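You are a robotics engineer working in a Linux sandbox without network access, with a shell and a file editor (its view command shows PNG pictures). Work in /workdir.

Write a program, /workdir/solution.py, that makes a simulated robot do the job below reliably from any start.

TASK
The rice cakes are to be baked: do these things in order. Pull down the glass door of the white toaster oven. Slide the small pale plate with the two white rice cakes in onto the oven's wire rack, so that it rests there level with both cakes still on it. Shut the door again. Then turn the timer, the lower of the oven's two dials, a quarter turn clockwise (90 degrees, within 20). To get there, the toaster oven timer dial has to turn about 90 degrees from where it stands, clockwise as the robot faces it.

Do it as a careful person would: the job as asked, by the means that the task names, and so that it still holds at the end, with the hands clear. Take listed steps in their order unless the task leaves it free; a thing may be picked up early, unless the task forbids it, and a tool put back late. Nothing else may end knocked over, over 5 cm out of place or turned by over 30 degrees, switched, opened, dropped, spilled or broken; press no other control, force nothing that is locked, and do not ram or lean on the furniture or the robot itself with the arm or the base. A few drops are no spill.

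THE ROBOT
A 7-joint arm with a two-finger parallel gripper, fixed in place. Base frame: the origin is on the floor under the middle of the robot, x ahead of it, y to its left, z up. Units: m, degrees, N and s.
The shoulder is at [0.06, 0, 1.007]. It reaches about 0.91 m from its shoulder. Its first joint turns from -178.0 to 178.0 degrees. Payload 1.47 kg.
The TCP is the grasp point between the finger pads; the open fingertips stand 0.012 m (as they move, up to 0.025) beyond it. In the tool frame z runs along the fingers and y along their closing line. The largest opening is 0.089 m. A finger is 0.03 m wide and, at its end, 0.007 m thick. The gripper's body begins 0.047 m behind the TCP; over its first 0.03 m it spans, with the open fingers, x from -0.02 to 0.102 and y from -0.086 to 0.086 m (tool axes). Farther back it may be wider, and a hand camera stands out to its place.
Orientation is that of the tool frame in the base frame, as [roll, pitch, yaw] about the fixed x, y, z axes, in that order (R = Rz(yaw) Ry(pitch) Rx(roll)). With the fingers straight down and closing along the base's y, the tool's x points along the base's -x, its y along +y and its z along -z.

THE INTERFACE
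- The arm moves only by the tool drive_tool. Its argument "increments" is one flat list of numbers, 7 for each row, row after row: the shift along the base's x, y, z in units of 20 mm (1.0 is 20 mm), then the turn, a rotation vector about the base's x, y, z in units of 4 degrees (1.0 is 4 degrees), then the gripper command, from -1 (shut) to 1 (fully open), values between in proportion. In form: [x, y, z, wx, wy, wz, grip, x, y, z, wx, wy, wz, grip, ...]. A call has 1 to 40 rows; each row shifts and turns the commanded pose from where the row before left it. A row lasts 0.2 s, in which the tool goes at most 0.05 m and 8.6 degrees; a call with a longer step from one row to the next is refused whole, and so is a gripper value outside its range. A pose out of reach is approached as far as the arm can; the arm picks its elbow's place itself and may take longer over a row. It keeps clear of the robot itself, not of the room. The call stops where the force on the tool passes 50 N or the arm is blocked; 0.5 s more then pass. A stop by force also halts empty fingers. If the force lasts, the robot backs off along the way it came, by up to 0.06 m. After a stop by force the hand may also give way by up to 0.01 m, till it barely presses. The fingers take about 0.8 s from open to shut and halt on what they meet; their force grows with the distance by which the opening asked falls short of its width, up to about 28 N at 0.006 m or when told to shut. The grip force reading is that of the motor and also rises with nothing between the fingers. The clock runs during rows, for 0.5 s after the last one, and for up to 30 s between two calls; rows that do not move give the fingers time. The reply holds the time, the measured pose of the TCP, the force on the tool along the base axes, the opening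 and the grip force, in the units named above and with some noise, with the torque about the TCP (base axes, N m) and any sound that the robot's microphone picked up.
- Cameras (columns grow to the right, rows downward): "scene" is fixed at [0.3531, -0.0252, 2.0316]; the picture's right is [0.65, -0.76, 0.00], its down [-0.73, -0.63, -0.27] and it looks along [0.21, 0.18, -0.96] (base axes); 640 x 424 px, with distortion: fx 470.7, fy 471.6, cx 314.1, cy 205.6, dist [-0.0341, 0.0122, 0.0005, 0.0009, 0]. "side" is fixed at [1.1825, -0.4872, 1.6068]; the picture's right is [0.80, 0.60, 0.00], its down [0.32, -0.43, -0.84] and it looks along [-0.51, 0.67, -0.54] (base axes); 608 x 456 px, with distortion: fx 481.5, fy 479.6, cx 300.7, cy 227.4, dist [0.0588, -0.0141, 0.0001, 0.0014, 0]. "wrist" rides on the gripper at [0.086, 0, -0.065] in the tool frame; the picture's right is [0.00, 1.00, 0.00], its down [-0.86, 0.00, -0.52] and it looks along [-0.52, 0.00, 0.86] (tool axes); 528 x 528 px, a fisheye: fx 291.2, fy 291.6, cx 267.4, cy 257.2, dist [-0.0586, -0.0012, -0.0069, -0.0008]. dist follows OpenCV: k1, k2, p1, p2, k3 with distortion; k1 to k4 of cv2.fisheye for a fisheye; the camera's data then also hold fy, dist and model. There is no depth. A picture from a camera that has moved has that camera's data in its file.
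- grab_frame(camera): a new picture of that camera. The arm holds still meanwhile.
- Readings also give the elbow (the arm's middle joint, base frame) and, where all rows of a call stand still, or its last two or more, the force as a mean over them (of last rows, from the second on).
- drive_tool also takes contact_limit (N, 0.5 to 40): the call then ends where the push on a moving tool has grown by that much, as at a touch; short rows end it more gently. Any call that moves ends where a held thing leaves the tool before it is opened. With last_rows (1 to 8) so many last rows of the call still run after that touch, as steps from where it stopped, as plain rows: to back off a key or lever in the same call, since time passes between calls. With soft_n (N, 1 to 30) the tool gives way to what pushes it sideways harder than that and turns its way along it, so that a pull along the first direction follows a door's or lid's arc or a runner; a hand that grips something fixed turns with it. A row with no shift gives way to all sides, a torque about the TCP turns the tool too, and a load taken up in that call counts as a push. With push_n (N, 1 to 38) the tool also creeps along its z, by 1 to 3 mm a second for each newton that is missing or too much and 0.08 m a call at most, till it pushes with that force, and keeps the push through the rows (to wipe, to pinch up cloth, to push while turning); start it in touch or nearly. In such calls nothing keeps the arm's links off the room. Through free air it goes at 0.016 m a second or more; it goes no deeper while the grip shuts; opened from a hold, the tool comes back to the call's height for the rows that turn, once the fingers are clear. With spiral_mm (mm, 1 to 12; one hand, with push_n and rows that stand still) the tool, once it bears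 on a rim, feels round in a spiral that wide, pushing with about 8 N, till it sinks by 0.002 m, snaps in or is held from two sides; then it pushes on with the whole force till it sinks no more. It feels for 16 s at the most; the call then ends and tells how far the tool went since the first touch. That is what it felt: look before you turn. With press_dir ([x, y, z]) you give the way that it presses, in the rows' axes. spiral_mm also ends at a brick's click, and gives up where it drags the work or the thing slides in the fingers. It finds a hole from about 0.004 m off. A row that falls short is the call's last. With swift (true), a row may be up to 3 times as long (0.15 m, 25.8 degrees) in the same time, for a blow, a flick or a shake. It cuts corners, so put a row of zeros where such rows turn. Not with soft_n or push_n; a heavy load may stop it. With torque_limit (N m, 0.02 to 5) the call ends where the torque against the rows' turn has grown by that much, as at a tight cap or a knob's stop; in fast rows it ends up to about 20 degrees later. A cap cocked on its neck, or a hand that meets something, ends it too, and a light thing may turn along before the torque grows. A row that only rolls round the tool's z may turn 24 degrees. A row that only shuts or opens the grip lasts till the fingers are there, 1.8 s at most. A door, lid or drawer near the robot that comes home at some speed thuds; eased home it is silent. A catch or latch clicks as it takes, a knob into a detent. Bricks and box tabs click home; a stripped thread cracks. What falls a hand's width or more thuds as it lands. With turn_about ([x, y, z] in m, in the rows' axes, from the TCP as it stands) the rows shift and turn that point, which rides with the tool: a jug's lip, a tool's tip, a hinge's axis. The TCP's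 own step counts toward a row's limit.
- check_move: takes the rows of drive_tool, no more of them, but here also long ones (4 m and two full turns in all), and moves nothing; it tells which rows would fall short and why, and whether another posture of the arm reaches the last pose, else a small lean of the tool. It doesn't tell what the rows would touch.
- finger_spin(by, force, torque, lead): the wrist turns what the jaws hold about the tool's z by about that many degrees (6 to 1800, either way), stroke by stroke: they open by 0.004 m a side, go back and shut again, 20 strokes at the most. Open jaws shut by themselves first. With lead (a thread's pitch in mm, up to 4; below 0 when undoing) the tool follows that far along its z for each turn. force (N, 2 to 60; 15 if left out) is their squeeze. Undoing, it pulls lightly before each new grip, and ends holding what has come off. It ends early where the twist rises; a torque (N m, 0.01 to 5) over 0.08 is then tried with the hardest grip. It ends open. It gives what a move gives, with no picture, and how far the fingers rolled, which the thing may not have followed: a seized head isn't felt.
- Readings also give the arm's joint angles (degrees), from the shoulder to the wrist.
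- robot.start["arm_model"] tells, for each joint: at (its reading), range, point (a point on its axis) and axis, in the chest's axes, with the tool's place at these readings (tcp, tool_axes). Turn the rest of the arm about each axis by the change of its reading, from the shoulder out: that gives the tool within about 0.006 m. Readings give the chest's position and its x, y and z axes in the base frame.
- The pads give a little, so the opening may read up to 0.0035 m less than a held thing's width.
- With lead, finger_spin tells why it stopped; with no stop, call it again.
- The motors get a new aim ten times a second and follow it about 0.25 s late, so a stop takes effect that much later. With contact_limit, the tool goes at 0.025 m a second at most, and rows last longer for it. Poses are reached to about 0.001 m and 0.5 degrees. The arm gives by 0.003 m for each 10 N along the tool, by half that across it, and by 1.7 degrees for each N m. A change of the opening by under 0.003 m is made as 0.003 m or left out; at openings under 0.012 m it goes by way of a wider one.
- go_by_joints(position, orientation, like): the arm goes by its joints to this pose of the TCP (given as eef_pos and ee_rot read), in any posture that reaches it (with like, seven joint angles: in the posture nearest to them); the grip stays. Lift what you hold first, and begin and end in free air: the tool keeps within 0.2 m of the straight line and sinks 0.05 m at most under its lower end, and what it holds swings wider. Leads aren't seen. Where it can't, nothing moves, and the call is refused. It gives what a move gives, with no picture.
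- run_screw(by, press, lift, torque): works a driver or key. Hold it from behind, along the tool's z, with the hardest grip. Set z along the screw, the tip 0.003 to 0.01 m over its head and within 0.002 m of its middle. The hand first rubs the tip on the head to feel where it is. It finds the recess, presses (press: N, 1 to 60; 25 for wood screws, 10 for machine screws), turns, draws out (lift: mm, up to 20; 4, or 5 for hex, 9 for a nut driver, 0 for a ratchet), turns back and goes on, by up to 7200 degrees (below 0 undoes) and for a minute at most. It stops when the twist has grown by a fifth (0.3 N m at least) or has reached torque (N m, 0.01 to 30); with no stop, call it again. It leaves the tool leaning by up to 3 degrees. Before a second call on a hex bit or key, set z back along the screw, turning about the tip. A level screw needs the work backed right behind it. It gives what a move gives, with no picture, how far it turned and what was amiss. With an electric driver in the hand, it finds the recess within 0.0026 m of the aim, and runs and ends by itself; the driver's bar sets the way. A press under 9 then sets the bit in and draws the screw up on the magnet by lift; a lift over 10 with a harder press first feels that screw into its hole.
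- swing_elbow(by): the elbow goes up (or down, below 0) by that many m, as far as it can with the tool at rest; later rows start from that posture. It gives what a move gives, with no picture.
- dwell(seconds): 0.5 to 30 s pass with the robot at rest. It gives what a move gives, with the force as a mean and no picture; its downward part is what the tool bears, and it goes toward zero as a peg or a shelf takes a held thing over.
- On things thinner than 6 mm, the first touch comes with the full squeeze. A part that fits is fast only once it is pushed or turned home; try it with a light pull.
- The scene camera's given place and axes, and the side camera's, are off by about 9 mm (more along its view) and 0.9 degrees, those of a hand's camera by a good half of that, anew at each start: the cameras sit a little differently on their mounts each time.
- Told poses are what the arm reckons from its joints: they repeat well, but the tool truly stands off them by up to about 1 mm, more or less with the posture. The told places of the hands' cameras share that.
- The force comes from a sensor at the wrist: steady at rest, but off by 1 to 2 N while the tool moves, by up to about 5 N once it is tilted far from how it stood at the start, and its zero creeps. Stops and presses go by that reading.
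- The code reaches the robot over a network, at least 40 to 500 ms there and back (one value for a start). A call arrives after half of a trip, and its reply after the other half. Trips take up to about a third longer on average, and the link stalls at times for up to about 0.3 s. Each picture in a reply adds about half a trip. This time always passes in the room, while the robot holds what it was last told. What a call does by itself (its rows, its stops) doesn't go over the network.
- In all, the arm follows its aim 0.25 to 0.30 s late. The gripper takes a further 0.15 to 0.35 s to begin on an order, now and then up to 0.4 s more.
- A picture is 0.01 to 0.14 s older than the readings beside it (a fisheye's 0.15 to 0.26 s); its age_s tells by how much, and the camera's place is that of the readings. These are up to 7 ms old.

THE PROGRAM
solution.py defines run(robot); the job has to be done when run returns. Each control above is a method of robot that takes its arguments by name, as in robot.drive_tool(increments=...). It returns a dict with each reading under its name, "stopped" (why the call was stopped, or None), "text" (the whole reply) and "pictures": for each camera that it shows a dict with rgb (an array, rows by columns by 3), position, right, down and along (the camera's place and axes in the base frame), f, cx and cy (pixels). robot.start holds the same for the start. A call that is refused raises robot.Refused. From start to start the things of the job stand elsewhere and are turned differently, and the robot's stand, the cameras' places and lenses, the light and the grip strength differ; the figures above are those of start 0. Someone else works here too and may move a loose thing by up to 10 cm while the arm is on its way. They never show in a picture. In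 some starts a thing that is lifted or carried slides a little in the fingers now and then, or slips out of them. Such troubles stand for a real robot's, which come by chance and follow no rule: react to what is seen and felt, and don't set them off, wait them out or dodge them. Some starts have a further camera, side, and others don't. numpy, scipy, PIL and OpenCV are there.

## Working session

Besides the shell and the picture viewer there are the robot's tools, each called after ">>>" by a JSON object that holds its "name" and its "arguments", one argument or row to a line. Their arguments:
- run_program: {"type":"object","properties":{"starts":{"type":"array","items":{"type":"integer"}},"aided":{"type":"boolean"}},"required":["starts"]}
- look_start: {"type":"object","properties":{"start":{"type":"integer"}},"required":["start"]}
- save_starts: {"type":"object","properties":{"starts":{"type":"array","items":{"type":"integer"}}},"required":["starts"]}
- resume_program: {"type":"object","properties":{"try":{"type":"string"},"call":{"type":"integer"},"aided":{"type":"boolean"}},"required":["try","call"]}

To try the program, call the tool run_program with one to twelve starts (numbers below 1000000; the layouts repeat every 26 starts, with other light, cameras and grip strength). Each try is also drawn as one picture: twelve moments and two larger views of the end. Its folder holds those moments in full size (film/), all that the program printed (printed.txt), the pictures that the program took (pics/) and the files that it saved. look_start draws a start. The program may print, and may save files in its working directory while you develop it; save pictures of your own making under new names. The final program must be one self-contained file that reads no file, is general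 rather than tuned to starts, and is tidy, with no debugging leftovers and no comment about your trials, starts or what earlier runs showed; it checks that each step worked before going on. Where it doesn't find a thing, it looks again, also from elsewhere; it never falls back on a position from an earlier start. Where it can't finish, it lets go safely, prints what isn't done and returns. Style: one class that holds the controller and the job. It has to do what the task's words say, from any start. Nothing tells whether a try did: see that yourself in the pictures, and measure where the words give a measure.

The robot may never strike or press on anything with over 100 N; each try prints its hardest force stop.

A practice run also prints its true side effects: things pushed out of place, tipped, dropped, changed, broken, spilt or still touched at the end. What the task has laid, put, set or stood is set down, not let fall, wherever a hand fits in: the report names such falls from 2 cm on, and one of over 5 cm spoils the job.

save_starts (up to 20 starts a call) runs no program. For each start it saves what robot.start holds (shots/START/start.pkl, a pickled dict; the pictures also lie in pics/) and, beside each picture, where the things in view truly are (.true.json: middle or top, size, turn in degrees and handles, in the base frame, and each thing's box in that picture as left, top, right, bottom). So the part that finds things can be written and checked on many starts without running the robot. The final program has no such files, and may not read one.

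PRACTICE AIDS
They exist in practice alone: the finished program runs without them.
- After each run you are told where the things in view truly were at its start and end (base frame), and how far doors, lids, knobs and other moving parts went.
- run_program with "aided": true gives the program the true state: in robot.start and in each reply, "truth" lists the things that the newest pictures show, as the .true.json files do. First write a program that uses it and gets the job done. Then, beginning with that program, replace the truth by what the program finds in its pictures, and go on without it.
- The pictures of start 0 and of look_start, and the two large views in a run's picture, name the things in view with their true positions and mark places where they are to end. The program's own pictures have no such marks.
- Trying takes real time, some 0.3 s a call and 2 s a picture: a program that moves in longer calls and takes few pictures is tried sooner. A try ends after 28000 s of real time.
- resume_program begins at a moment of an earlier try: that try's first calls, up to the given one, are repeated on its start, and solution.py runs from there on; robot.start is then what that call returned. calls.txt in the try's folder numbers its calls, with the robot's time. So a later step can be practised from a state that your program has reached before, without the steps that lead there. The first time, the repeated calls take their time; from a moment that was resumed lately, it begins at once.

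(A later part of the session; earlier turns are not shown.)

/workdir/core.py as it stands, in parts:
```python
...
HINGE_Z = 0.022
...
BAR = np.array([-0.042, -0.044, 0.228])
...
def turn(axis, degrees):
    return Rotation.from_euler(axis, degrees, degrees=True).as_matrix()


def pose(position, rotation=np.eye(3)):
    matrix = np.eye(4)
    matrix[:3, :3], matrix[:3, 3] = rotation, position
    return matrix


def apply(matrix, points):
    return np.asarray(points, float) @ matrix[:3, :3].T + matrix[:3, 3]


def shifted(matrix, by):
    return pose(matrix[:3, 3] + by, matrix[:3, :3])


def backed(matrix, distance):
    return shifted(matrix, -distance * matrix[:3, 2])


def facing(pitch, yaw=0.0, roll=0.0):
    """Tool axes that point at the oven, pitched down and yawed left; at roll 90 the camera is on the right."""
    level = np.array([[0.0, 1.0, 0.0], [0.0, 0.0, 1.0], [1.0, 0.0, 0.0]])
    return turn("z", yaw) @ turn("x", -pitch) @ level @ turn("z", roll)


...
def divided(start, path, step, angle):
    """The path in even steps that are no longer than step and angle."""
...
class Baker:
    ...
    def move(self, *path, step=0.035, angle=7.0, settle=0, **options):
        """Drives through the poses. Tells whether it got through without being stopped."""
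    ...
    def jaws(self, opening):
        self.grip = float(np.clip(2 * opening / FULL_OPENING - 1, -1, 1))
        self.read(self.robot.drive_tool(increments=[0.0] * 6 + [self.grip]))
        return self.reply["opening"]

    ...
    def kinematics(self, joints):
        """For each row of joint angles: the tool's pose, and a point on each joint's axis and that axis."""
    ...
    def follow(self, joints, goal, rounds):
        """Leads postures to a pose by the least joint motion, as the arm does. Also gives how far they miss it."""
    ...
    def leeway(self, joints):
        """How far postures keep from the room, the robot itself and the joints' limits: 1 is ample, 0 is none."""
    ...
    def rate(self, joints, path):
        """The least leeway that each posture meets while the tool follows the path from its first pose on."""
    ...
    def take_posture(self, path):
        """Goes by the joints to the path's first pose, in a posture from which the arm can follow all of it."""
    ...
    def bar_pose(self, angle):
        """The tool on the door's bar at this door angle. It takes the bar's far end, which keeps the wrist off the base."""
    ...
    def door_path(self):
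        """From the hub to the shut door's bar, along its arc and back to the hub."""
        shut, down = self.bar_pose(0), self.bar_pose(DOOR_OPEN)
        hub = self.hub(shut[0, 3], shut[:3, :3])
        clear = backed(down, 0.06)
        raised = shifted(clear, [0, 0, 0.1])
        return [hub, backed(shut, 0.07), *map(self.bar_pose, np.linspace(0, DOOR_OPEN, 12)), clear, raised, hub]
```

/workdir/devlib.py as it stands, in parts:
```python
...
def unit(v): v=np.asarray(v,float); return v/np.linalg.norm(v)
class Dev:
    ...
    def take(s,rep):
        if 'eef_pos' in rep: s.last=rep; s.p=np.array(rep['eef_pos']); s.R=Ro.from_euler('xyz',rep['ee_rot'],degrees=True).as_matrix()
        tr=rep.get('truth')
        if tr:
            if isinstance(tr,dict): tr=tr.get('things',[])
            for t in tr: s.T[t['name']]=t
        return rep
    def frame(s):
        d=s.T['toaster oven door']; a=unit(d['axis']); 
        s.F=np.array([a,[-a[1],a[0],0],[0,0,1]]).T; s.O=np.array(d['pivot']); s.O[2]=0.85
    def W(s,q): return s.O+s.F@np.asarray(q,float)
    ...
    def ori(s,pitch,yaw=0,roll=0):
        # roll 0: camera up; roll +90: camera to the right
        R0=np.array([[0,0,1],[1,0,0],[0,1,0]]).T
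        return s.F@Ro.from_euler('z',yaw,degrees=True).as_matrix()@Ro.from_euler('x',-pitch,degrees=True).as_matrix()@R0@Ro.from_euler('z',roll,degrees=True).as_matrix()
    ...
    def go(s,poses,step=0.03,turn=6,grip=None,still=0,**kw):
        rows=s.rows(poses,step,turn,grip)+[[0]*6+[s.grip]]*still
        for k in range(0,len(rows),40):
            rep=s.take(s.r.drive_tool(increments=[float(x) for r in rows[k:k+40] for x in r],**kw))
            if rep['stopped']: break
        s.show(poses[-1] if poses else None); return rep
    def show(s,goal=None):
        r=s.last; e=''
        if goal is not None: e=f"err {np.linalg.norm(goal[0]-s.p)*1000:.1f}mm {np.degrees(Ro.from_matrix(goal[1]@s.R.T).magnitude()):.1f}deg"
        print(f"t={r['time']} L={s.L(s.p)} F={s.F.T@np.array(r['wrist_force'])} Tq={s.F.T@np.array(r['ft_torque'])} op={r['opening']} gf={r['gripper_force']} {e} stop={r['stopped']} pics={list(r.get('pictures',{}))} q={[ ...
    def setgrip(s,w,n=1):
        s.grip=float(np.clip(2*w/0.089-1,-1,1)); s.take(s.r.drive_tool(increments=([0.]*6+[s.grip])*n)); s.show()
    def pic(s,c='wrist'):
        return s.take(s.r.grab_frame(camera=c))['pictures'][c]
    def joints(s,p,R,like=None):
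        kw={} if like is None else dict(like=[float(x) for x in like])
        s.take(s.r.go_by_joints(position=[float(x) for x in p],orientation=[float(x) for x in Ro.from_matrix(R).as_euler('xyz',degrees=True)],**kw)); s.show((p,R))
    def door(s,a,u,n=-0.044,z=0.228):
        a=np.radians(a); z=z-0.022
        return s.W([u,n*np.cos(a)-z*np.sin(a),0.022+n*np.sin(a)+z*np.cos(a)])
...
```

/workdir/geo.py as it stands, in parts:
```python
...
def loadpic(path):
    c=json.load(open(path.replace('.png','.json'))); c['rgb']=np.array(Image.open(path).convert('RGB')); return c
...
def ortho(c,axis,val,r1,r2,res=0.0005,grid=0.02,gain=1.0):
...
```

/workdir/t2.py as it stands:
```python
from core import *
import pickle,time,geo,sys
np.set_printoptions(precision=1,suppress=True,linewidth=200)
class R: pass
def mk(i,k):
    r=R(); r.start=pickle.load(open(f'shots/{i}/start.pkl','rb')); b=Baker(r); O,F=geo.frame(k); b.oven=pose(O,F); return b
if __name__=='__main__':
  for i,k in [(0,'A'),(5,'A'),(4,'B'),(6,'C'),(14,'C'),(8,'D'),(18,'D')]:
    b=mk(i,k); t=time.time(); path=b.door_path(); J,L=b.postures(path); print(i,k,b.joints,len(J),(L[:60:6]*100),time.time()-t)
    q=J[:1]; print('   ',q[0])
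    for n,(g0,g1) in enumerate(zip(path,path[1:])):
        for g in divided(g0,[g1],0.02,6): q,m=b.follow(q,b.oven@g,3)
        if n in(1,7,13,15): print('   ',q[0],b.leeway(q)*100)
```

```bash
cd /workdir; cat > t3.py <<'E'
from t2 import *
def bar(angle,x,yaw,roll,p0=32,p1=6):
    hinge=np.array([0,0,HINGE_Z]); place=hinge+turn('x',angle)@([x,BAR[1],BAR[2]]-hinge)
    return backed(pose(place,turn('x',-np.interp(angle,[0,35,88],[p0,p0,p1]))@facing(0,yaw,roll)),0.006)
for i,k in [(6,'C')]:
    b=mk(i,k); print(k,b.shoulder*100)
    for p1 in (6,18):
     for x in (-0.107,0.023):
      for yaw in (-60,-50,-40,-30,-20,-10,0,20,30,40,50,60):
        out=[]
        for roll in (-90,90):
            shut,down=bar(0,x,yaw,roll,32,p1),bar(88,x,yaw,roll,32,p1); clear=shifted(down,[0,-0.05,0])
            path=[clear,down,*[bar(a,x,yaw,roll,32,p1) for a in np.linspace(88,0,12)],backed(shut,0.05)]
            seeds=b.random.uniform(*b.joint_range,(500,7)); J,m=b.follow(seeds,b.oven@path[0],45); J=J[m<3e-4]
            if not len(J): out.append(''); continue
            L=b.rate(J,path); j=np.argmax(L)
            out.append(f'{L[j]:5.2f} {b.leeway(J).max():5.2f} n={(L>0.5).sum():3d} {np.round(J[j]).astype(int)}' if b.leeway(J).max()>0 else '')
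        if any(out): print(f'{p1}  {x:6.3f} {yaw:4d} | {out[0]:58s}| {out[1]}')
E
python3 t3.py
```

```text
C [  9.2 -54.5  15.7]
6  -0.107  -60 |  1.00  2.00 n= 24 [ 64  64  59 114 -73 140  86]           |  0.00  2.06 n=  0 [  75   51   45  116  -66  127 -100]
6  -0.107  -50 |  1.00  1.87 n= 28 [ 72  49  49 125 -73 125  81]           |  0.09  1.90 n=  0 [-114  -55 -124  124  -76  132  -97]
6  -0.107  -40 |  0.99  0.99 n= 15 [ 57  65  67 133 -89 142  83]           |  0.10  0.99 n=  0 [-115  -51 -123  133  -81  127  -98]
6  -0.107  -30 |  0.08  0.56 n=  0 [ 58  55  64 142 -92 132  81]           |  0.00  0.52 n=  0 [ 57  55  65 142 -92 133 -99]
6  -0.107   20 |  0.08  0.08 n=  0 [ 109   11    2  177 -135   90   98]    |  0.08  0.08 n=  0 [ 105   11    5  178 -135   91  -83]
6  -0.107   50 |  0.28  0.28 n=  0 [ 135  -59 -119  170  114   42   58]    |  0.28  0.28 n=  0 [ -34   42   59  172  116   58 -114]
6  -0.107   60 |  1.00  1.03 n=  6 [-55  79  66 166  93  15  72]           |  1.00  1.03 n= 28 [ -39   47   62  167  100   47 -102]
6   0.023  -60 |  1.00  1.34 n= 23 [ 41  58  63 139 -77 136  92]           |  0.09  1.37 n=  0 [ 45  52  59 139 -75 130 -90]
6   0.023  -50 |  0.42  0.42 n=  0 [ 31  76  72 147 -91 155  91]           |  0.02  0.42 n=  0 [ 50  42  56 148 -78 121 -92]
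6   0.023  -20 |  0.07  0.07 n=  0 [  19   66   66  176 -131  147   71]    | -0.37  0.07 n=  0 [105  60   8 161  86 -95 128]
6   0.023  -10 | -1.13  0.07 n=  0 [  5 -26 119 177 -94  61 100]           | -0.80  0.03 n=  0 [ 28 -91 143 156 174 -14  57]
6   0.023   40 |  0.45  0.45 n=  0 [-104  108   57  162  118  -27   30]    |  0.33  0.45 n=  0 [ 116  -27 -123  175   89   62  -96]
6   0.023   50 |  0.62  1.04 n=  5 [ 108  -85 -141  148 -155  -27  -67]    |  0.92  1.04 n= 22 [ 25  17 -21 168  89  92 -90]
6   0.023   60 |  0.33  1.69 n=  0 [  -2   57    0  150 -103  -80 -111]    |  1.00  1.69 n= 61 [ 23  20 -18 161  80  93 -86]
18  -0.107  -60 |  1.00  2.28 n= 25 [-120  -60 -118  116  -72  135   74]    |  0.00  2.20 n=  0 [-112  -50 -129  117  -67  125 -110]
18  -0.107  -50 |  1.00  1.93 n= 16 [-126  -63 -111  126  -80  137   73]    |  0.09  1.94 n=  0 [-119  -50 -120  127  -74  125 -109]
18  -0.107  -40 |  1.00  1.02 n= 36 [ 49  63  74 135 -88 137  72]           |  0.10  1.02 n=  0 [-123  -47 -116  136  -80  120 -110]
18  -0.107  -30 |  0.13  0.55 n=  0 [ 48  49  73 145 -90 122  69]           |  0.04  0.55 n=  0 [ -83  -52 -154  132  100  -94   84]
18  -0.107   20 |  0.20  0.24 n=  0 [  75  -10   25  179 -144   62   94]    |  0.18  0.24 n=  0 [  87   -9   13  179 -145   64  -88]
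18  -0.107   50 |  0.42  0.42 n=  0 [-41  30  79 174 127  54  86]           |  0.42  0.42 n=  0 [-39  22  80 175 128  61 -89]
18  -0.107   60 |  1.00  1.14 n=  9 [-52  72  73 166 106  14  79]           |  1.00  1.14 n= 33 [-51  69  73 166 105  17 -98]
18   0.023  -60 |  1.00  1.40 n= 19 [ 37  54  67 141 -76 130  77]           |  0.10  1.38 n=  0 [  42   45   62  142  -73  121 -105]
18   0.023  -50 |  0.51  0.51 n=  3 [ 26  70  77 150 -89 145  77]           |  0.02  0.50 n=  0 [  40   37   65  151  -78  113 -107]
18   0.023  -20 |  0.21  0.21 n=  0 [-33   9 137 177 -97  77  73]           |  0.00  0.21 n=  0 [ 88  49  20 167  79 -95 114]
18   0.023  -10 | -0.86  0.24 n=  0 [  35  -38   77  181 -103   34   88]    | -0.76  0.27 n=  0 [ 25 -79 134 163 165  -6  52]
18   0.023   40 |  0.57  0.57 n=  3 [ -83   80   41  160 -155  -12  -60]    |  0.57  0.57 n=  1 [ -99  104   71  171   98  -29 -107]
18   0.023   50 |  0.83  1.16 n= 14 [-87 101  71 156 128 -29  42]           |  0.77  1.18 n= 21 [ 18   4 -11 172  90  79 -72]
18   0.023   60 |  0.42  1.49 n=  0 [-103   90   49  168  -45   38 -166]    |  1.00  1.65 n= 45 [-129  -16  137  163   83   93  -71]
```

```bash
cd /workdir; cat > body.py <<'E'
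def run(robot):
    d=Dev(robot); d.frame()
    c=robot.start['pictures']['side']; C=np.array(c['position']); al=np.array(c['along']); ri=np.array(c['right']); dn=np.array(c['down'])
    P=C+0.42*al
    out=unit([P[0]-0.06,P[1],0]); z=unit(out-al*(out@al))
    print(P,z)
    for sgn,kind in ((1,'x'),(1,'y')):
        x=-al if kind=='x' else np.cross(al,z)
        R=np.array([x,np.cross(z,x),z]).T
        d.joints(P+0.05*z,R)
        d.setgrip(0.014); d.pic('side'); d.pic('wrist'); print('POSE',d.p.tolist(),d.R.tolist())
    p=d.door(0,-0.042); R=d.ori(32,0,-90)
    d.joints(d.W([-0.042,-0.2,0.4]),R,[7.8,-46.7,-49.4,122.,-9.8,34.3,-103.1])
    d.setgrip(0.034)
    d.go([(p-R[:,2]*0.07,R),(p-R[:,2]*0.006,R)],step=0.02,still=2)
    for a in (8,15,22,30):
        d.setgrip(0.0)
        d.go([(d.door(a,-0.042)-R[:,2]*0.006,R)],step=0.008,still=3)
        d.setgrip(0.034); d.take(robot.dwell(seconds=3)); d.pic('scene'); d.show()
E
cat devlib.py body.py > solution.py
```

```text
(no output)
```

>>> {"name": "run_program", "arguments": {
  "starts": [8],
  "aided": true
}}

```text
start 8: the program crashed; ended at 0 s after 1 calls; force stops 0; side effects: none; picture: runs/005_start8/film.png
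truly, at the start (base frame, m): toaster oven door middle [0.548, -0.494, 0.988], turned to -0.0 degrees (shut 0.0, open 88.0); small plate middle [0.264, -0.895, 0.862], turned -57.0 degrees; toaster oven timer dial middle [0.39, -0.632, 0.94], turned to 0.0 degrees (shut 0.0, open 270.0)
truly, at the end (base frame, m): toaster oven door middle [0.548, -0.494, 0.988], turned to -0.0 degrees (shut 0.0, open 88.0); small plate middle [0.264, -0.895, 0.862], turned -57.0 degrees; toaster oven timer dial middle [0.39, -0.632, 0.94], turned to 0.0 degrees (shut 0.0, open 270.0)
truly, parts that move: toaster oven door turns from 0 (shut) to 88 (open) degrees: -0 at the start, -0 to -0 on the way, -0 at the end; toaster oven timer dial turns from 0 (shut) to 270 (open) degrees: 0 at the start, 0 to 0 on the way, 0 at the end
[ 0.4941 -0.2546  1.5162] [ 0.8649 -0.5018  0.0078]
Traceback (most recent call last):
  File "solution.py", line 62, in run
    d.joints(P+0.05*z,R)
    ~~~~~~~~^^^^^^^^^^^^
  File "solution.py", line 48, in joints
    s.take(s.r.go_by_joints(position=[float(x) for x in p],orientation=[float(x) for x in Ro.from_matrix(R).as_euler('xyz',degrees=True)],**kw)); s.show((p,R))
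           ~~~~~~~~~~~~~~~~^^^^^^^^^^^^^^^^^^^^^^^^^^^^^^^^^^^^^^^^^^^^^^^^^^^^^^^^^^^^^^^^^^^^^^^^^^^^^^^^^^^^^^^^^^^^^^^^^^^^^^^^^^^^^^^^^^^^
Refused: it found no way there; nothing moved
```

```bash
cd /workdir; cat > devmix.py <<'E'


import sys
np.set_printoptions(precision=1, suppress=True, linewidth=200)
class Spy:
    def __init__(s, robot):
        s.r = robot; s.start = robot.start; s.Refused = robot.Refused; s.T = {}; s.b = None; s.n = 0; s.note(robot.start)
    def note(s, rep):
        tr = rep.get('truth') or []
        s.cakes = [t for t in tr if t['name'] == 'hard rice cake'] or getattr(s, 'cakes', [])
        for t in tr: s.T[t['name']] = t
    def __getattr__(s, name):
        def call(**kw):
            try:
                rep = getattr(s.r, name)(**kw)
            except s.Refused as e:
                print('  REFUSED', name, e); raise
            s.n += 1; s.note(rep)
            who = sys._getframe(1)
            while who.f_code.co_name in ('move', 'travel', 'jaws', 'take_posture', 'in_reach', 'look', 'picture') and who.f_back: who = who.f_back
            tag = f'{s.n} {who.f_code.co_name}:{name[:5]}'
            if 'eef_pos' in rep and s.b is not None:
                O = s.b.oven; L = apply(np.linalg.inv(O), rep['eef_pos']) * 1000
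                extra = [l for l in rep['text'].split('\n') if not l.startswith(('time', 'eef', 'ee_', 'wrist_f', 'ft_', 'opening', 'gripper', 'joint', 'elbow', 'chest'))]
                print(f"{tag} t={rep['time']} L={L} F={O[:3,:3].T@rep['wrist_force']} T={O[:3,:3].T@rep['ft_torque']*100} o={rep['opening']*1000:.1f} q={np.round(rep['joint angles']).astype(int).tolist()} {' '.join(extra)}")
            elif name == 'check_move' and not rep['text'].startswith('every'): print(tag, rep['text'])
            return rep
        return call
    def true_oven(s):
        d = s.T['toaster oven door']; a = np.array(d['axis']); a /= np.linalg.norm(a)
        return pose([d['pivot'][0], d['pivot'][1], 0.85], np.array([a, [-a[1], a[0], 0], [0, 0, 1]]).T)
    def tell(s, what=''):
        s.note(s.r.grab_frame(camera='scene')); I = np.linalg.inv(s.true_oven()); p = s.T['small plate']
        print('  TRUTH', what, 'door', s.T['toaster oven door']['now'], 'plate', apply(I, p['centre']) * 1000, 'tilt', p['tilt'], 'dial', s.T.get('toaster oven timer dial', {}).get('now'))
def setup(robot):
    spy = Spy(robot); b = Baker(spy); spy.b = b; b.oven = spy.true_oven(); return spy, b
E
cat > body.py <<'E'
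def run(robot):
    spy,b=setup(robot)
    c=robot.start['pictures']['side']; C=np.array(c['position']); al=np.array(c['along'])
    P=C+0.42*al
    out=np.array([P[0]-0.06,P[1],0]); z=out-al*(out@al); z/=np.linalg.norm(z)
    I=np.linalg.inv(b.oven)
    b.move(I@pose(P+[0,0,-0.1],b.tool[:3,:3])); b.jaws(0.014)
    for x in (-al,np.cross(al,z),np.cross(z,al)):
        G=I@pose(P+0.05*z,np.array([x,np.cross(z,x),z]).T)
        if not b.take_posture([G,shifted(G,[0,0,0.001])]): b.move(G)
        spy.grab_frame(camera='side'); print('POSE',np.round(b.tool,4).tolist())
    path=b.door_path(); print(b.take_posture(path))
    b.jaws(0.034); b.move(path[1],path[2],step=0.02)
    for a in (8,15,22,30):
        b.jaws(0); b.move(b.bar_pose(a),step=0.008,settle=2); spy.tell('held')
        b.jaws(0.034); spy.dwell(seconds=3); spy.tell('free')
E
cat core.py devmix.py body.py > solution.py
```

```text
(no output)
```

>>> {"name": "run_program", "arguments": {
  "starts": [8],
  "aided": true
}}

```text
start 8: the program ran to its end; ended at 77 s after 61 calls; force stops 0; side effects: toaster oven door is still touched; picture: runs/006_start8/film.png
truly, at the start (base frame, m): toaster oven door middle [0.548, -0.494, 0.988], turned to -0.0 degrees (shut 0.0, open 88.0); small plate middle [0.264, -0.895, 0.862], turned -57.0 degrees; toaster oven timer dial middle [0.39, -0.632, 0.94], turned to 0.0 degrees (shut 0.0, open 270.0)
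truly, at the end (base frame, m): toaster oven door middle [0.506, -0.451, 0.971], turned to 31.3 degrees (shut 0.0, open 88.0); small plate middle [0.264, -0.895, 0.862], turned -57.0 degrees; toaster oven timer dial middle [0.39, -0.632, 0.94], turned to 0.0 degrees (shut 0.0, open 270.0); toaster oven temperature dial middle [0.39, -0.632, 1.035], turned to 0.0 degrees (shut 0.0, open 270.0); bottle cap middle [0.757, -0.332, 1.045], turned -135.0 degrees; empty tea bottle middle [0.757, -0.332, 0.95], turned -135.0 degrees
truly, parts that move: toaster oven door turns from 0 (shut) to 88 (open) degrees: -0 at the start, -0 to 31.4 on the way, 31.3 at the end; toaster oven timer dial turns from 0 (shut) to 270 (open) degrees: 0 at the start, 0 to 0 on the way, 0 at the end; toaster oven temperature dial turns from 0 (shut) to 270 (open) degrees: 0 at the start, 0 to 0 on the way, 0 at the end
run:dwell t=45.3 L=[ 15.9 -76.2 222.7] F=[ 0.1  0.2 -0.1] T=[-0.7  0.7 -1. ] o=34.4 q=[43, -43, -89, 122, -11, 9, -115] mean force: [0.22, -0.2, -0.09]
  TRUTH free door 7.6 plate [446.2  82.7  12. ] tilt 0 dial 0.0
18 run:drive t=47.6 L=[ 15.9 -76.2 222.8] F=[ 0.1  0.3 -0.1] T=[-0.  11.3 -2. ] o=11.5 q=[43, -43, -89, 122, -11, 9, -115] mean force: [0.21, -0.15, -0.11]
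19 run:drive t=49.7 L=[ 15.9 -99.9 213. ] F=[ 0.3 -0.3  1.6] T=[14.1 15.6 -2. ] o=11.5 q=[37, -44, -86, 128, -12, 7, -115] mean force: [-0.34, -0.19, 1.38]
  TRUTH held door 14.5 plate [446.2  82.7  12. ] tilt 0 dial 0.0
20 run:drive t=52.0 L=[  15.8 -100.1  212.6] F=[ 0.1  0.4 -0.2] T=[-0.7  2.1  3. ] o=34.4 q=[37, -44, -86, 128, -12, 7, -115] mean force: [0.09, -0.26, 0.46]
21 run:dwell t=55.9 L=[  15.8 -100.   212.5] F=[ 0.1  0.4 -0.2] T=[-0.7  2.1  2. ] o=34.4 q=[37, -44, -86, 128, -12, 7, -115] mean force: [0.2, -0.35, -0.19]
  TRUTH free door 14.6 plate [446.2  82.7  12. ] tilt 0 dial 0.0
22 run:drive t=58.1 L=[  15.8 -100.   212.6] F=[-0.1  0.1  0.1] T=[ 4.2  7.1 -3. ] o=11.5 q=[37, -44, -86, 128, -12, 7, -115] mean force: [0.17, -0.27, -0.1]
23 run:drive t=60.3 L=[  15.8 -122.3  199.9] F=[1.  0.6 0.3] T=[14.1 11.3 -1. ] o=11.5 q=[32, -45, -83, 133, -13, 5, -116] mean force: [-0.12, -0.85, 0.37]
  TRUTH held door 21.6 plate [446.2  82.7  12. ] tilt 0 dial 0.0
24 run:drive t=62.5 L=[  15.7 -122.2  200. ] F=[-0.1  0.4 -0.1] T=[-1.4  1.4 -1. ] o=34.0 q=[32, -45, -83, 133, -13, 5, -115] mean force: [-0.13, -0.65, -0.15]
25 run:dwell t=66.4 L=[  15.7 -122.2  200. ] F=[ 0.2  0.4 -0.3] T=[-0.   4.2  2. ] o=34.0 q=[32, -45, -83, 133, -13, 5, -115] mean force: [0.24, -0.24, -0.17]
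  TRUTH free door 21.6 plate [446.2  82.7  12. ] tilt 0 dial 0.0
26 run:drive t=68.5 L=[  15.7 -122.2  199.9] F=[ 0.1 -0.1 -0.1] T=[-10.6   4.9   3. ] o=11.5 q=[32, -45, -83, 133, -13, 5, -115] mean force: [0.21, -0.14, -0.21]
27 run:drive t=70.6 L=[  16.  -145.7  181.8] F=[0.7 0.6 1.3] T=[23.3 19.1  5. ] o=11.5 q=[28, -47, -82, 139, -14, 2, -116] mean force: [0.28, -0.29, 1.15]
  TRUTH held door 29.7 plate [446.2  82.7  12. ] tilt 0 dial 0.0
28 run:drive t=72.7 L=[  15.6 -145.6  181. ] F=[ 0.2 -0.4 -0.6] T=[0.7 2.1 1. ] o=34.0 q=[28, -46, -82, 139, -14, 3, -116] mean force: [-0.12, -0.49, -0.01]
29 run:dwell t=76.6 L=[  15.6 -145.6  181.1] F=[-0.3 -0.4 -1. ] T=[-2.8  0.  -1. ] o=34.0 q=[28, -46, -82, 139, -14, 3, -116] mean force: [-0.25, 0.32, -0.97]
  TRUTH free door 31.3 plate [446.2  82.7  12. ] tilt 0 dial 0.0
```

```bash
cd /workdir; head -18 runs/006_start8/printed.txt | cut -c1-220; ls runs/006_start8/pics/*side.png; python3 - <<'E'
from geo import *
import glob,re
T=[np.array(eval(l[5:])) for l in open('runs/006_start8/printed.txt') if l.startswith('POSE')]
fs=sorted(glob.glob('runs/006_start8/pics/*side.png'))[1:]
W=Image.new('RGB',(1500,520))
for j,(M,f) in enumerate(zip(T,fs)):
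    c=loadpic(f); R=M[:3,:3]; c['position']=R.T@(np.array(c['position'])-M[:3,3])
    for a in('right','down','along'): c[a]=R.T@np.array(c[a])
    W.paste(ortho(c,0 if j==0 else 1,0,(-0.125,0.125),(-0.22,0.04),res=0.0005,gain=1.8),(j*500,0))
W.save('pics/a.png')
E
```

```text
1 run:drive t=1.7 L=[  -6.4 -342.3  497.1] F=[ 0.1  0.2 -0.4] T=[-4.2  2.8 -1. ] o=88.8 q=[-59, 15, 17, 24, -7, 142, 132] out of reach, approached as far as the arm can: row 5 (row 5: the arm is stretched; short by 0.019
2 run:drive t=3.7 L=[  -6.4 -342.6  496.6] F=[-0.   0.1  0. ] T=[-1.4  0.  -1. ] o=13.7 q=[-59, 15, 17, 24, -7, 142, 132] mean force: [-0.04, -0.02, 0.03]
  REFUSED go_by_joints it found no way there; nothing moved
  REFUSED go_by_joints it found no way there; nothing moved
  REFUSED go_by_joints it found no way there; nothing moved
  REFUSED go_by_joints it found no way there; nothing moved
  REFUSED go_by_joints it found no way there; nothing moved
  REFUSED go_by_joints it found no way there; nothing moved
  REFUSED go_by_joints it found no way there; nothing moved
  REFUSED go_by_joints it found no way there; nothing moved
  REFUSED go_by_joints it found no way there; nothing moved
  REFUSED go_by_joints it found no way there; nothing moved
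  REFUSED go_by_joints it found no way there; nothing moved
  REFUSED go_by_joints it found no way there; nothing moved
3 run:drive t=9.8 L=[  -6.6 -342.7  495.8] F=[-0.1 -0.2  0.2] T=[ 2.8 -1.4 -2. ] o=13.7 q=[-60, 14, 17, 26, -5, 140, 133] out of reach, approached as far as the arm can: row 1 (row 1: the arm is stretched; short by 0.012
POSE [[-1.0, 0.0069, 0.0053, 0.2834], [0.007, 1.0, 0.0069, -0.274], [-0.0052, 0.007, -1.0, 1.3458], [0.0, 0.0, 0.0, 1.0]]
  REFUSED go_by_joints it found no way there; nothing moved
  REFUSED go_by_joints it found no way there; nothing moved
runs/006_start8/pics/000_side.png
runs/006_start8/pics/017_side.png
runs/006_start8/pics/033_side.png
runs/006_start8/pics/037_side.png
```

View /workdir/pics/a.png

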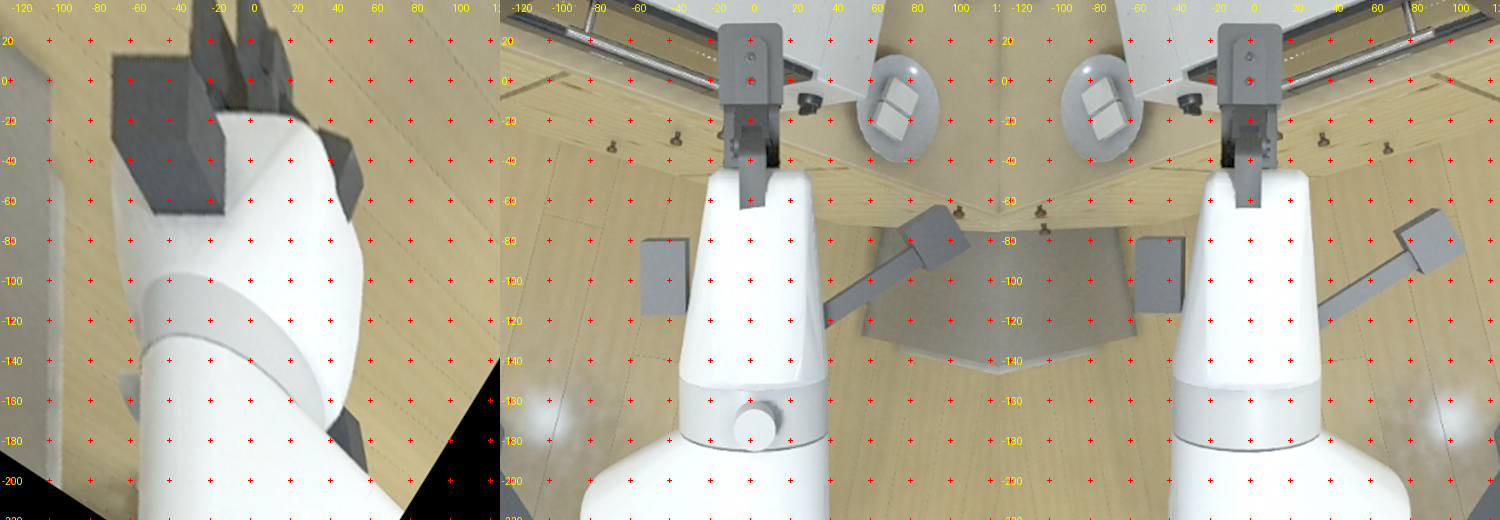

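```bash
cd /workdir; grep -v REFUSED runs/006_start8/printed.txt | sed -n 5,22p | cut -c1-250; grep -n REFUSED runs/006_start8/printed.txt | cut -d: -f1 | tr '\n' ' '
```

```text
5 run:drive t=19.9 L=[-181.8 -159.   666.7] F=[ 0.1  0.4 -0.5] T=[6.4 3.5 3. ] o=13.7 q=[-30, -14, -1, 94, 1, 10, 58] 
POSE [[-0.4299, -0.2553, 0.866, 0.5371], [-0.7416, -0.4473, -0.5, -0.28], [0.515, -0.8572, 0.003, 1.5167], [0.0, 0.0, 0.0, 1.0]]
7 run:go_by t=25.1 L=[-182.  -158.8  666.3] F=[ 0.1  0.1 -0.2] T=[2.8 4.2 0. ] o=13.7 q=[-25, -14, -5, 94, -4, 9, -118] 
POSE [[0.435, 0.2524, 0.8643, 0.5374], [0.7386, 0.4491, -0.5029, -0.28], [-0.515, 0.8571, 0.009, 1.5163], [0.0, 0.0, 0.0, 1.0]]
10 run:go_by t=29.2 L=[  15.3 -199.8  400.6] F=[ 0.1  0.4 -0.2] T=[-2.1  2.1  2. ] o=13.7 q=[7, -46, -49, 122, -9, 34, -103] 
True
12 run:drive t=32.0 L=[  15.5 -199.8  400.5] F=[-0.1  0.4 -0.1] T=[-2.8  0.   0. ] o=33.7 q=[7, -46, -49, 122, -9, 34, -103] mean force: [0.16, -0.29, -0.27]
13 run:drive t=35.6 L=[ 15.8 -48.2 230.7] F=[-0.   0.1 -0.4] T=[1.4 2.8 0. ] o=33.7 q=[50, -43, -94, 116, -10, 10, -115] 
14 run:drive t=37.3 L=[ 16.1 -48.6 230. ] F=[ 0.1 -1.6 -0.1] T=[-16.3  -6.4   1. ] o=11.5 q=[50, -43, -94, 116, -10, 10, -115] mean force: [-0.46, 0.41, -0.18]
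15 run:drive t=39.4 L=[ 15.8 -76.2 222.6] F=[ 0.7  2.4 -0.1] T=[23.3  4.9 -8. ] o=11.5 q=[43, -43, -89, 122, -11, 8, -115] mean force: [1.26, -2.22, -0.13]
  TRUTH held door 7.7 plate [446.2  82.7  12. ] tilt 0 dial 0.0
16 run:drive t=41.4 L=[ 15.8 -76.2 222.7] F=[-0.1  0.4 -0.2] T=[-0.7  0.7 -1. ] o=34.4 q=[43, -43, -89, 122, -11, 9, -115] mean force: [0.37, -0.63, -0.24]
17 run:dwell t=45.3 L=[ 15.9 -76.2 222.7] F=[ 0.1  0.2 -0.1] T=[-0.7  0.7 -1. ] o=34.4 q=[43, -43, -89, 122, -11, 9, -115] mean force: [0.22, -0.2, -0.09]
  TRUTH free door 7.6 plate [446.2  82.7  12. ] tilt 0 dial 0.0
18 run:drive t=47.6 L=[ 15.9 -76.2 222.8] F=[ 0.1  0.3 -0.1] T=[-0.  11.3 -2. ] o=11.5 q=[43, -43, -89, 122, -11, 9, -115] mean force: [0.21, -0.15, -0.11]
19 run:drive t=49.7 L=[ 15.9 -99.9 213. ] F=[ 0.3 -0.3  1.6] T=[14.1 15.6 -2. ] o=11.5 q=[37, -44, -86, 128, -12, 7, -115] mean force: [-0.34, -0.19, 1.38]
  TRUTH held door 14.5 plate [446.2  82.7  12. ] tilt 0 dial 0.0
20 run:drive t=52.0 L=[  15.8 -100.1  212.6] F=[ 0.1  0.4 -0.2] T=[-0.7  2.1  3. ] o=34.4 q=[37, -44, -86, 128, -12, 7, -115] mean force: [0.09, -0.26, 0.46]
3 4 5 6 7 8 9 10 11 12 13 14 17 18 19 20 21 22 23 24 25 26 27 28 
```

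```bash
cd /workdir; python3 - <<'E'
from geo import *
def toolcam(f):
    c=loadpic(f); c['position']=np.array([0.086,0,-0.065]); c['right']=np.array([0,1.,0]); c['down']=np.array([-0.8548,0,-0.519]); c['along']=np.array([-0.519,0,0.8548]); return c
W=Image.new('RGB',(1500,400))
for j,(f,x) in enumerate([('runs/004_start10/pics/024_wrist.png',0.007),('runs/004_start10/pics/027_wrist.png',0.007),('runs/004_start10/pics/024_wrist.png',0.015)]):
    W.paste(ortho(toolcam(f),0,x,(-0.075,0.075),(-0.08,0.04),res=0.0003,grid=0.01,gain=2),(j*500,0))
W.save('pics/a.png')
E
```

```text
(no output)
```

View /workdir/pics/a.png

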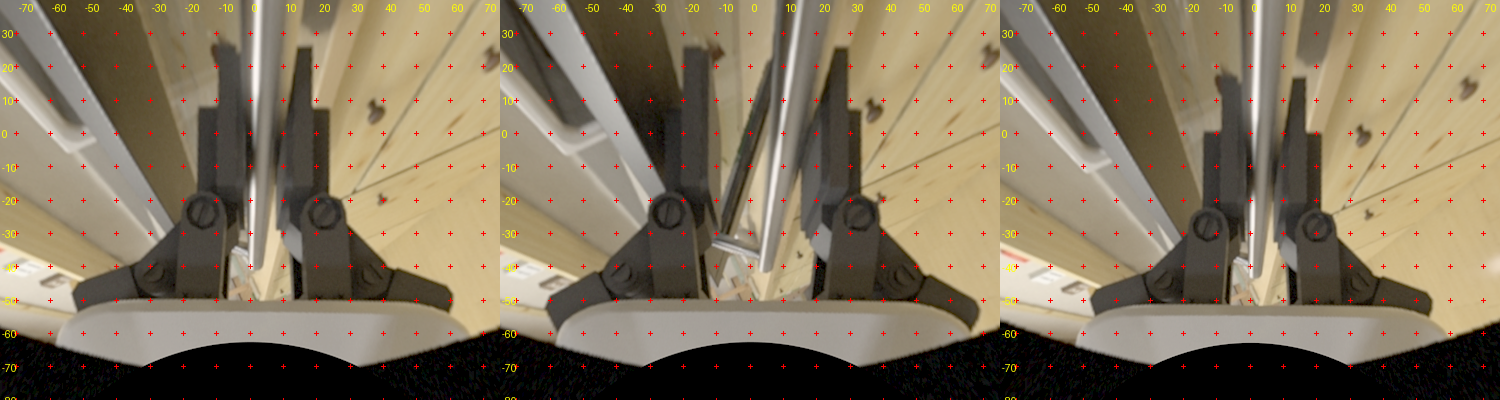

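```bash
cd /workdir; cat > t3.py <<'E'
from t2 import *
def bar(angle,x,yaw,roll,p1=6,y0=0.5):
    hinge=np.array([0,0,HINGE_Z]); place=hinge+turn('x',angle)@([x,BAR[1],BAR[2]]-hinge)
    return backed(pose(place,turn('x',-np.interp(angle,[0,35,88],[30,30,p1]))@facing(0,yaw*np.interp(angle,[25,55],[y0,1]),roll)),0.01)
for i,k in [(6,'C')]:
    b=mk(i,k); print(k,b.shoulder*100)
    for p1 in (-6,0):
     for x,yaw,roll in [(-0.107,-32,-90),(-0.107,-36,-90),(-0.107,-40,-90),(-0.107,-44,-90),(0.023,44,90),(0.023,50,90)]:
        out=[]
        for y0 in (0.4,0.7):
            f=lambda a:bar(a,x,yaw,roll,p1,y0)
            shut,down=f(0),f(88); clear=shifted(backed(down,0.03),[0,-0.028,0]); up=shifted(clear,[0,0,0.09])
            hub=pose([x,-0.14,0.38],shut[:3,:3])
            path=[hub,backed(shut,0.06),*[f(a) for a in np.linspace(0,88,12)],clear,up,pose([x,-0.14,0.3],up[:3,:3])]
            seeds=b.random.uniform(*b.joint_range,(500,7)); J,m=b.follow(seeds,b.oven@path[0],45); J=J[m<3e-4]
            L=b.rate(J,path); j=np.argmax(L)
            out.append(f'{L[j]:5.2f} n={(L>0.3).sum():3d} {np.round(J[j]).astype(int)}')
            if p1==-6 and yaw==-40 and y0==0.4:
                q=J[j:j+1]
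                for g0,g1 in zip(path,path[1:]):
                    for g in divided(g0,[g1],0.02,6): q,m=b.follow(q,b.oven@g,3)
                    print('       ',q[0],b.leeway(q)*100,apply(np.linalg.inv(b.oven),b.kinematics(q)[1][0,3:5]).ravel()*100)
        print(f'{p1}  {x:6.3f} {yaw:4d} | {out[0]:58s}| {out[1]}')
E
python3 t3.py
```

```text
C [  9.2 -54.5  15.7]
-6  -0.107  -32 |  0.26 n=  0 [ -4  55 139 122 -97 114  -9]                 |  0.26 n=  0 [  2  48 134 116 -97 122  -7]
-6  -0.107  -36 |  0.67 n=  3 [  0  56 138 121 -99 118  -9]                 |  0.67 n=  5 [   8   50  132  115 -100  128   -7]
        [  -0.3   56.9  122.6  130.1 -104.1  109.8    2.7] [204.6] [ 22.5 -35.1  34.1 -12.1 -32.4  39.4]
        [  -2.2   59.6  115.5  129.1 -111.   103.6    0.7] [292.1] [ 23.7 -34.6  32.5 -10.5 -27.6  36.3]
        [  -3.4   59.8  118.   133.6 -108.7  106.     3.7] [253.8] [ 24.1 -35.   32.6 -10.5 -30.2  35.8]
        [  -4.    60.   119.9  137.8 -106.6  108.2    7. ] [205.5] [ 24.4 -35.2  32.6 -10.5 -32.6  35. ]
        [  -4.1   60.2  121.1  141.9 -104.6  110.    10.7] [161.7] [ 24.5 -35.3  32.6 -10.6 -34.9  33.8]
        [  1.3  55.5 118.2 141.4 -99.6 115.2  17.7] [121.3] [ 21.6 -34.8  34.3 -13.4 -36.5  32.6]
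        [  9.2  49.3 111.4 140.6 -95.4 119.7  27.9] [94.7] [ 17.5 -34.6  36.3 -16.8 -38.1  29.9]
        [ 21.   43.2  99.9 138.5 -91.1 123.3  40. ] [99.9] [ 12.4 -34.6  37.7 -20.4 -39.3  26.1]
        [ 35.1  41.5  85.9 135.1 -87.3 127.   51.5] [131.7] [  7.4 -34.2  37.4 -23.6 -39.8  21.9]
        [ 43.8  43.8  77.  135.4 -88.  129.3  61.3] [127.6] [  4.6 -33.2  36.  -24.4 -40.9  17.8]
        [ 51.9  48.1  68.2 134.1 -89.3 132.4  70.7] [130.8] [  1.6 -32.1  33.8 -25.3 -41.6  13.3]
        [ 58.6  53.7  60.2 131.3 -91.2 135.6  79.1] [140.1] [ -1.1 -31.1  31.  -26.1 -41.7   8.7]
        [ 64.   59.6  53.2 127.1 -93.4 138.3  86.2] [154.6] [ -3.5 -30.4  27.8 -26.8 -41.4   4. ]
        [ 70.3  63.7  55.6 124.3 -85.3 142.6  92.7] [135.] [ -6.5 -31.4  26.1 -29.4 -46.    3.8]
        [ 63.1  51.5  66.9 130.2 -81.6 144.4  84.1] [112.7] [ -2.9 -33.   32.4 -28.5 -46.7  12.7]
        [  14.1   29.8  104.3  129.4 -105.3  129.1   35.4] [150.7] [ 11.7 -40.3  41.8 -21.8 -37.2  32. ]
-6  -0.107  -40 |  0.93 n= 10 [ -1  53 138 120 -97 118  -8]                 |  1.00 n=  5 [  7  46 129 113 -98 128  -6]
-6  -0.107  -44 |  1.00 n=  4 [  0  52 137 119 -98 119  -8]                 |  1.00 n=  5 [  14   49  127  111 -103  135   -6]
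-6   0.023   44 |  0.34 n=  1 [-75  64 146 140 -56  41 129]                 |  0.23 n=  0 [  8 -50  17 137  74  63  32]
-6   0.023   50 |  0.71 n= 13 [ 12 -54  21 139  66  51  42]                 |  0.72 n= 16 [  8 -47  16 136  75  68  29]
0  -0.107  -32 |  0.19 n=  0 [   1   59  139  122 -101  120  -10]          |  0.19 n=  0 [  4  51 134 116 -99 125  -7]
0  -0.107  -36 |  0.61 n=  9 [   2   57  138  121 -100  120   -9]          |  0.61 n=  5 [  4  47 132 115 -97 125  -6]
0  -0.107  -40 |  0.96 n=  6 [  0  54 137 120 -98 119  -8]                 |  1.00 n=  6 [  10   49  129  113 -101  131   -6]
0  -0.107  -44 |  1.00 n= 14 [   5   56  136  119 -102  125   -9]          |  1.00 n=  5 [  7  42 127 111 -95 127  -5]
0   0.023   44 |  0.49 n=  3 [102 -63 -33 141 -53  38 127]                 |  0.10 n=  0 [  6 -50  18 137  75  65  31]
0   0.023   50 |  0.61 n= 10 [ 16 -53  19 139  64  49  43]                 |  0.63 n= 18 [  1 -49  19 136  78  73  28]
```

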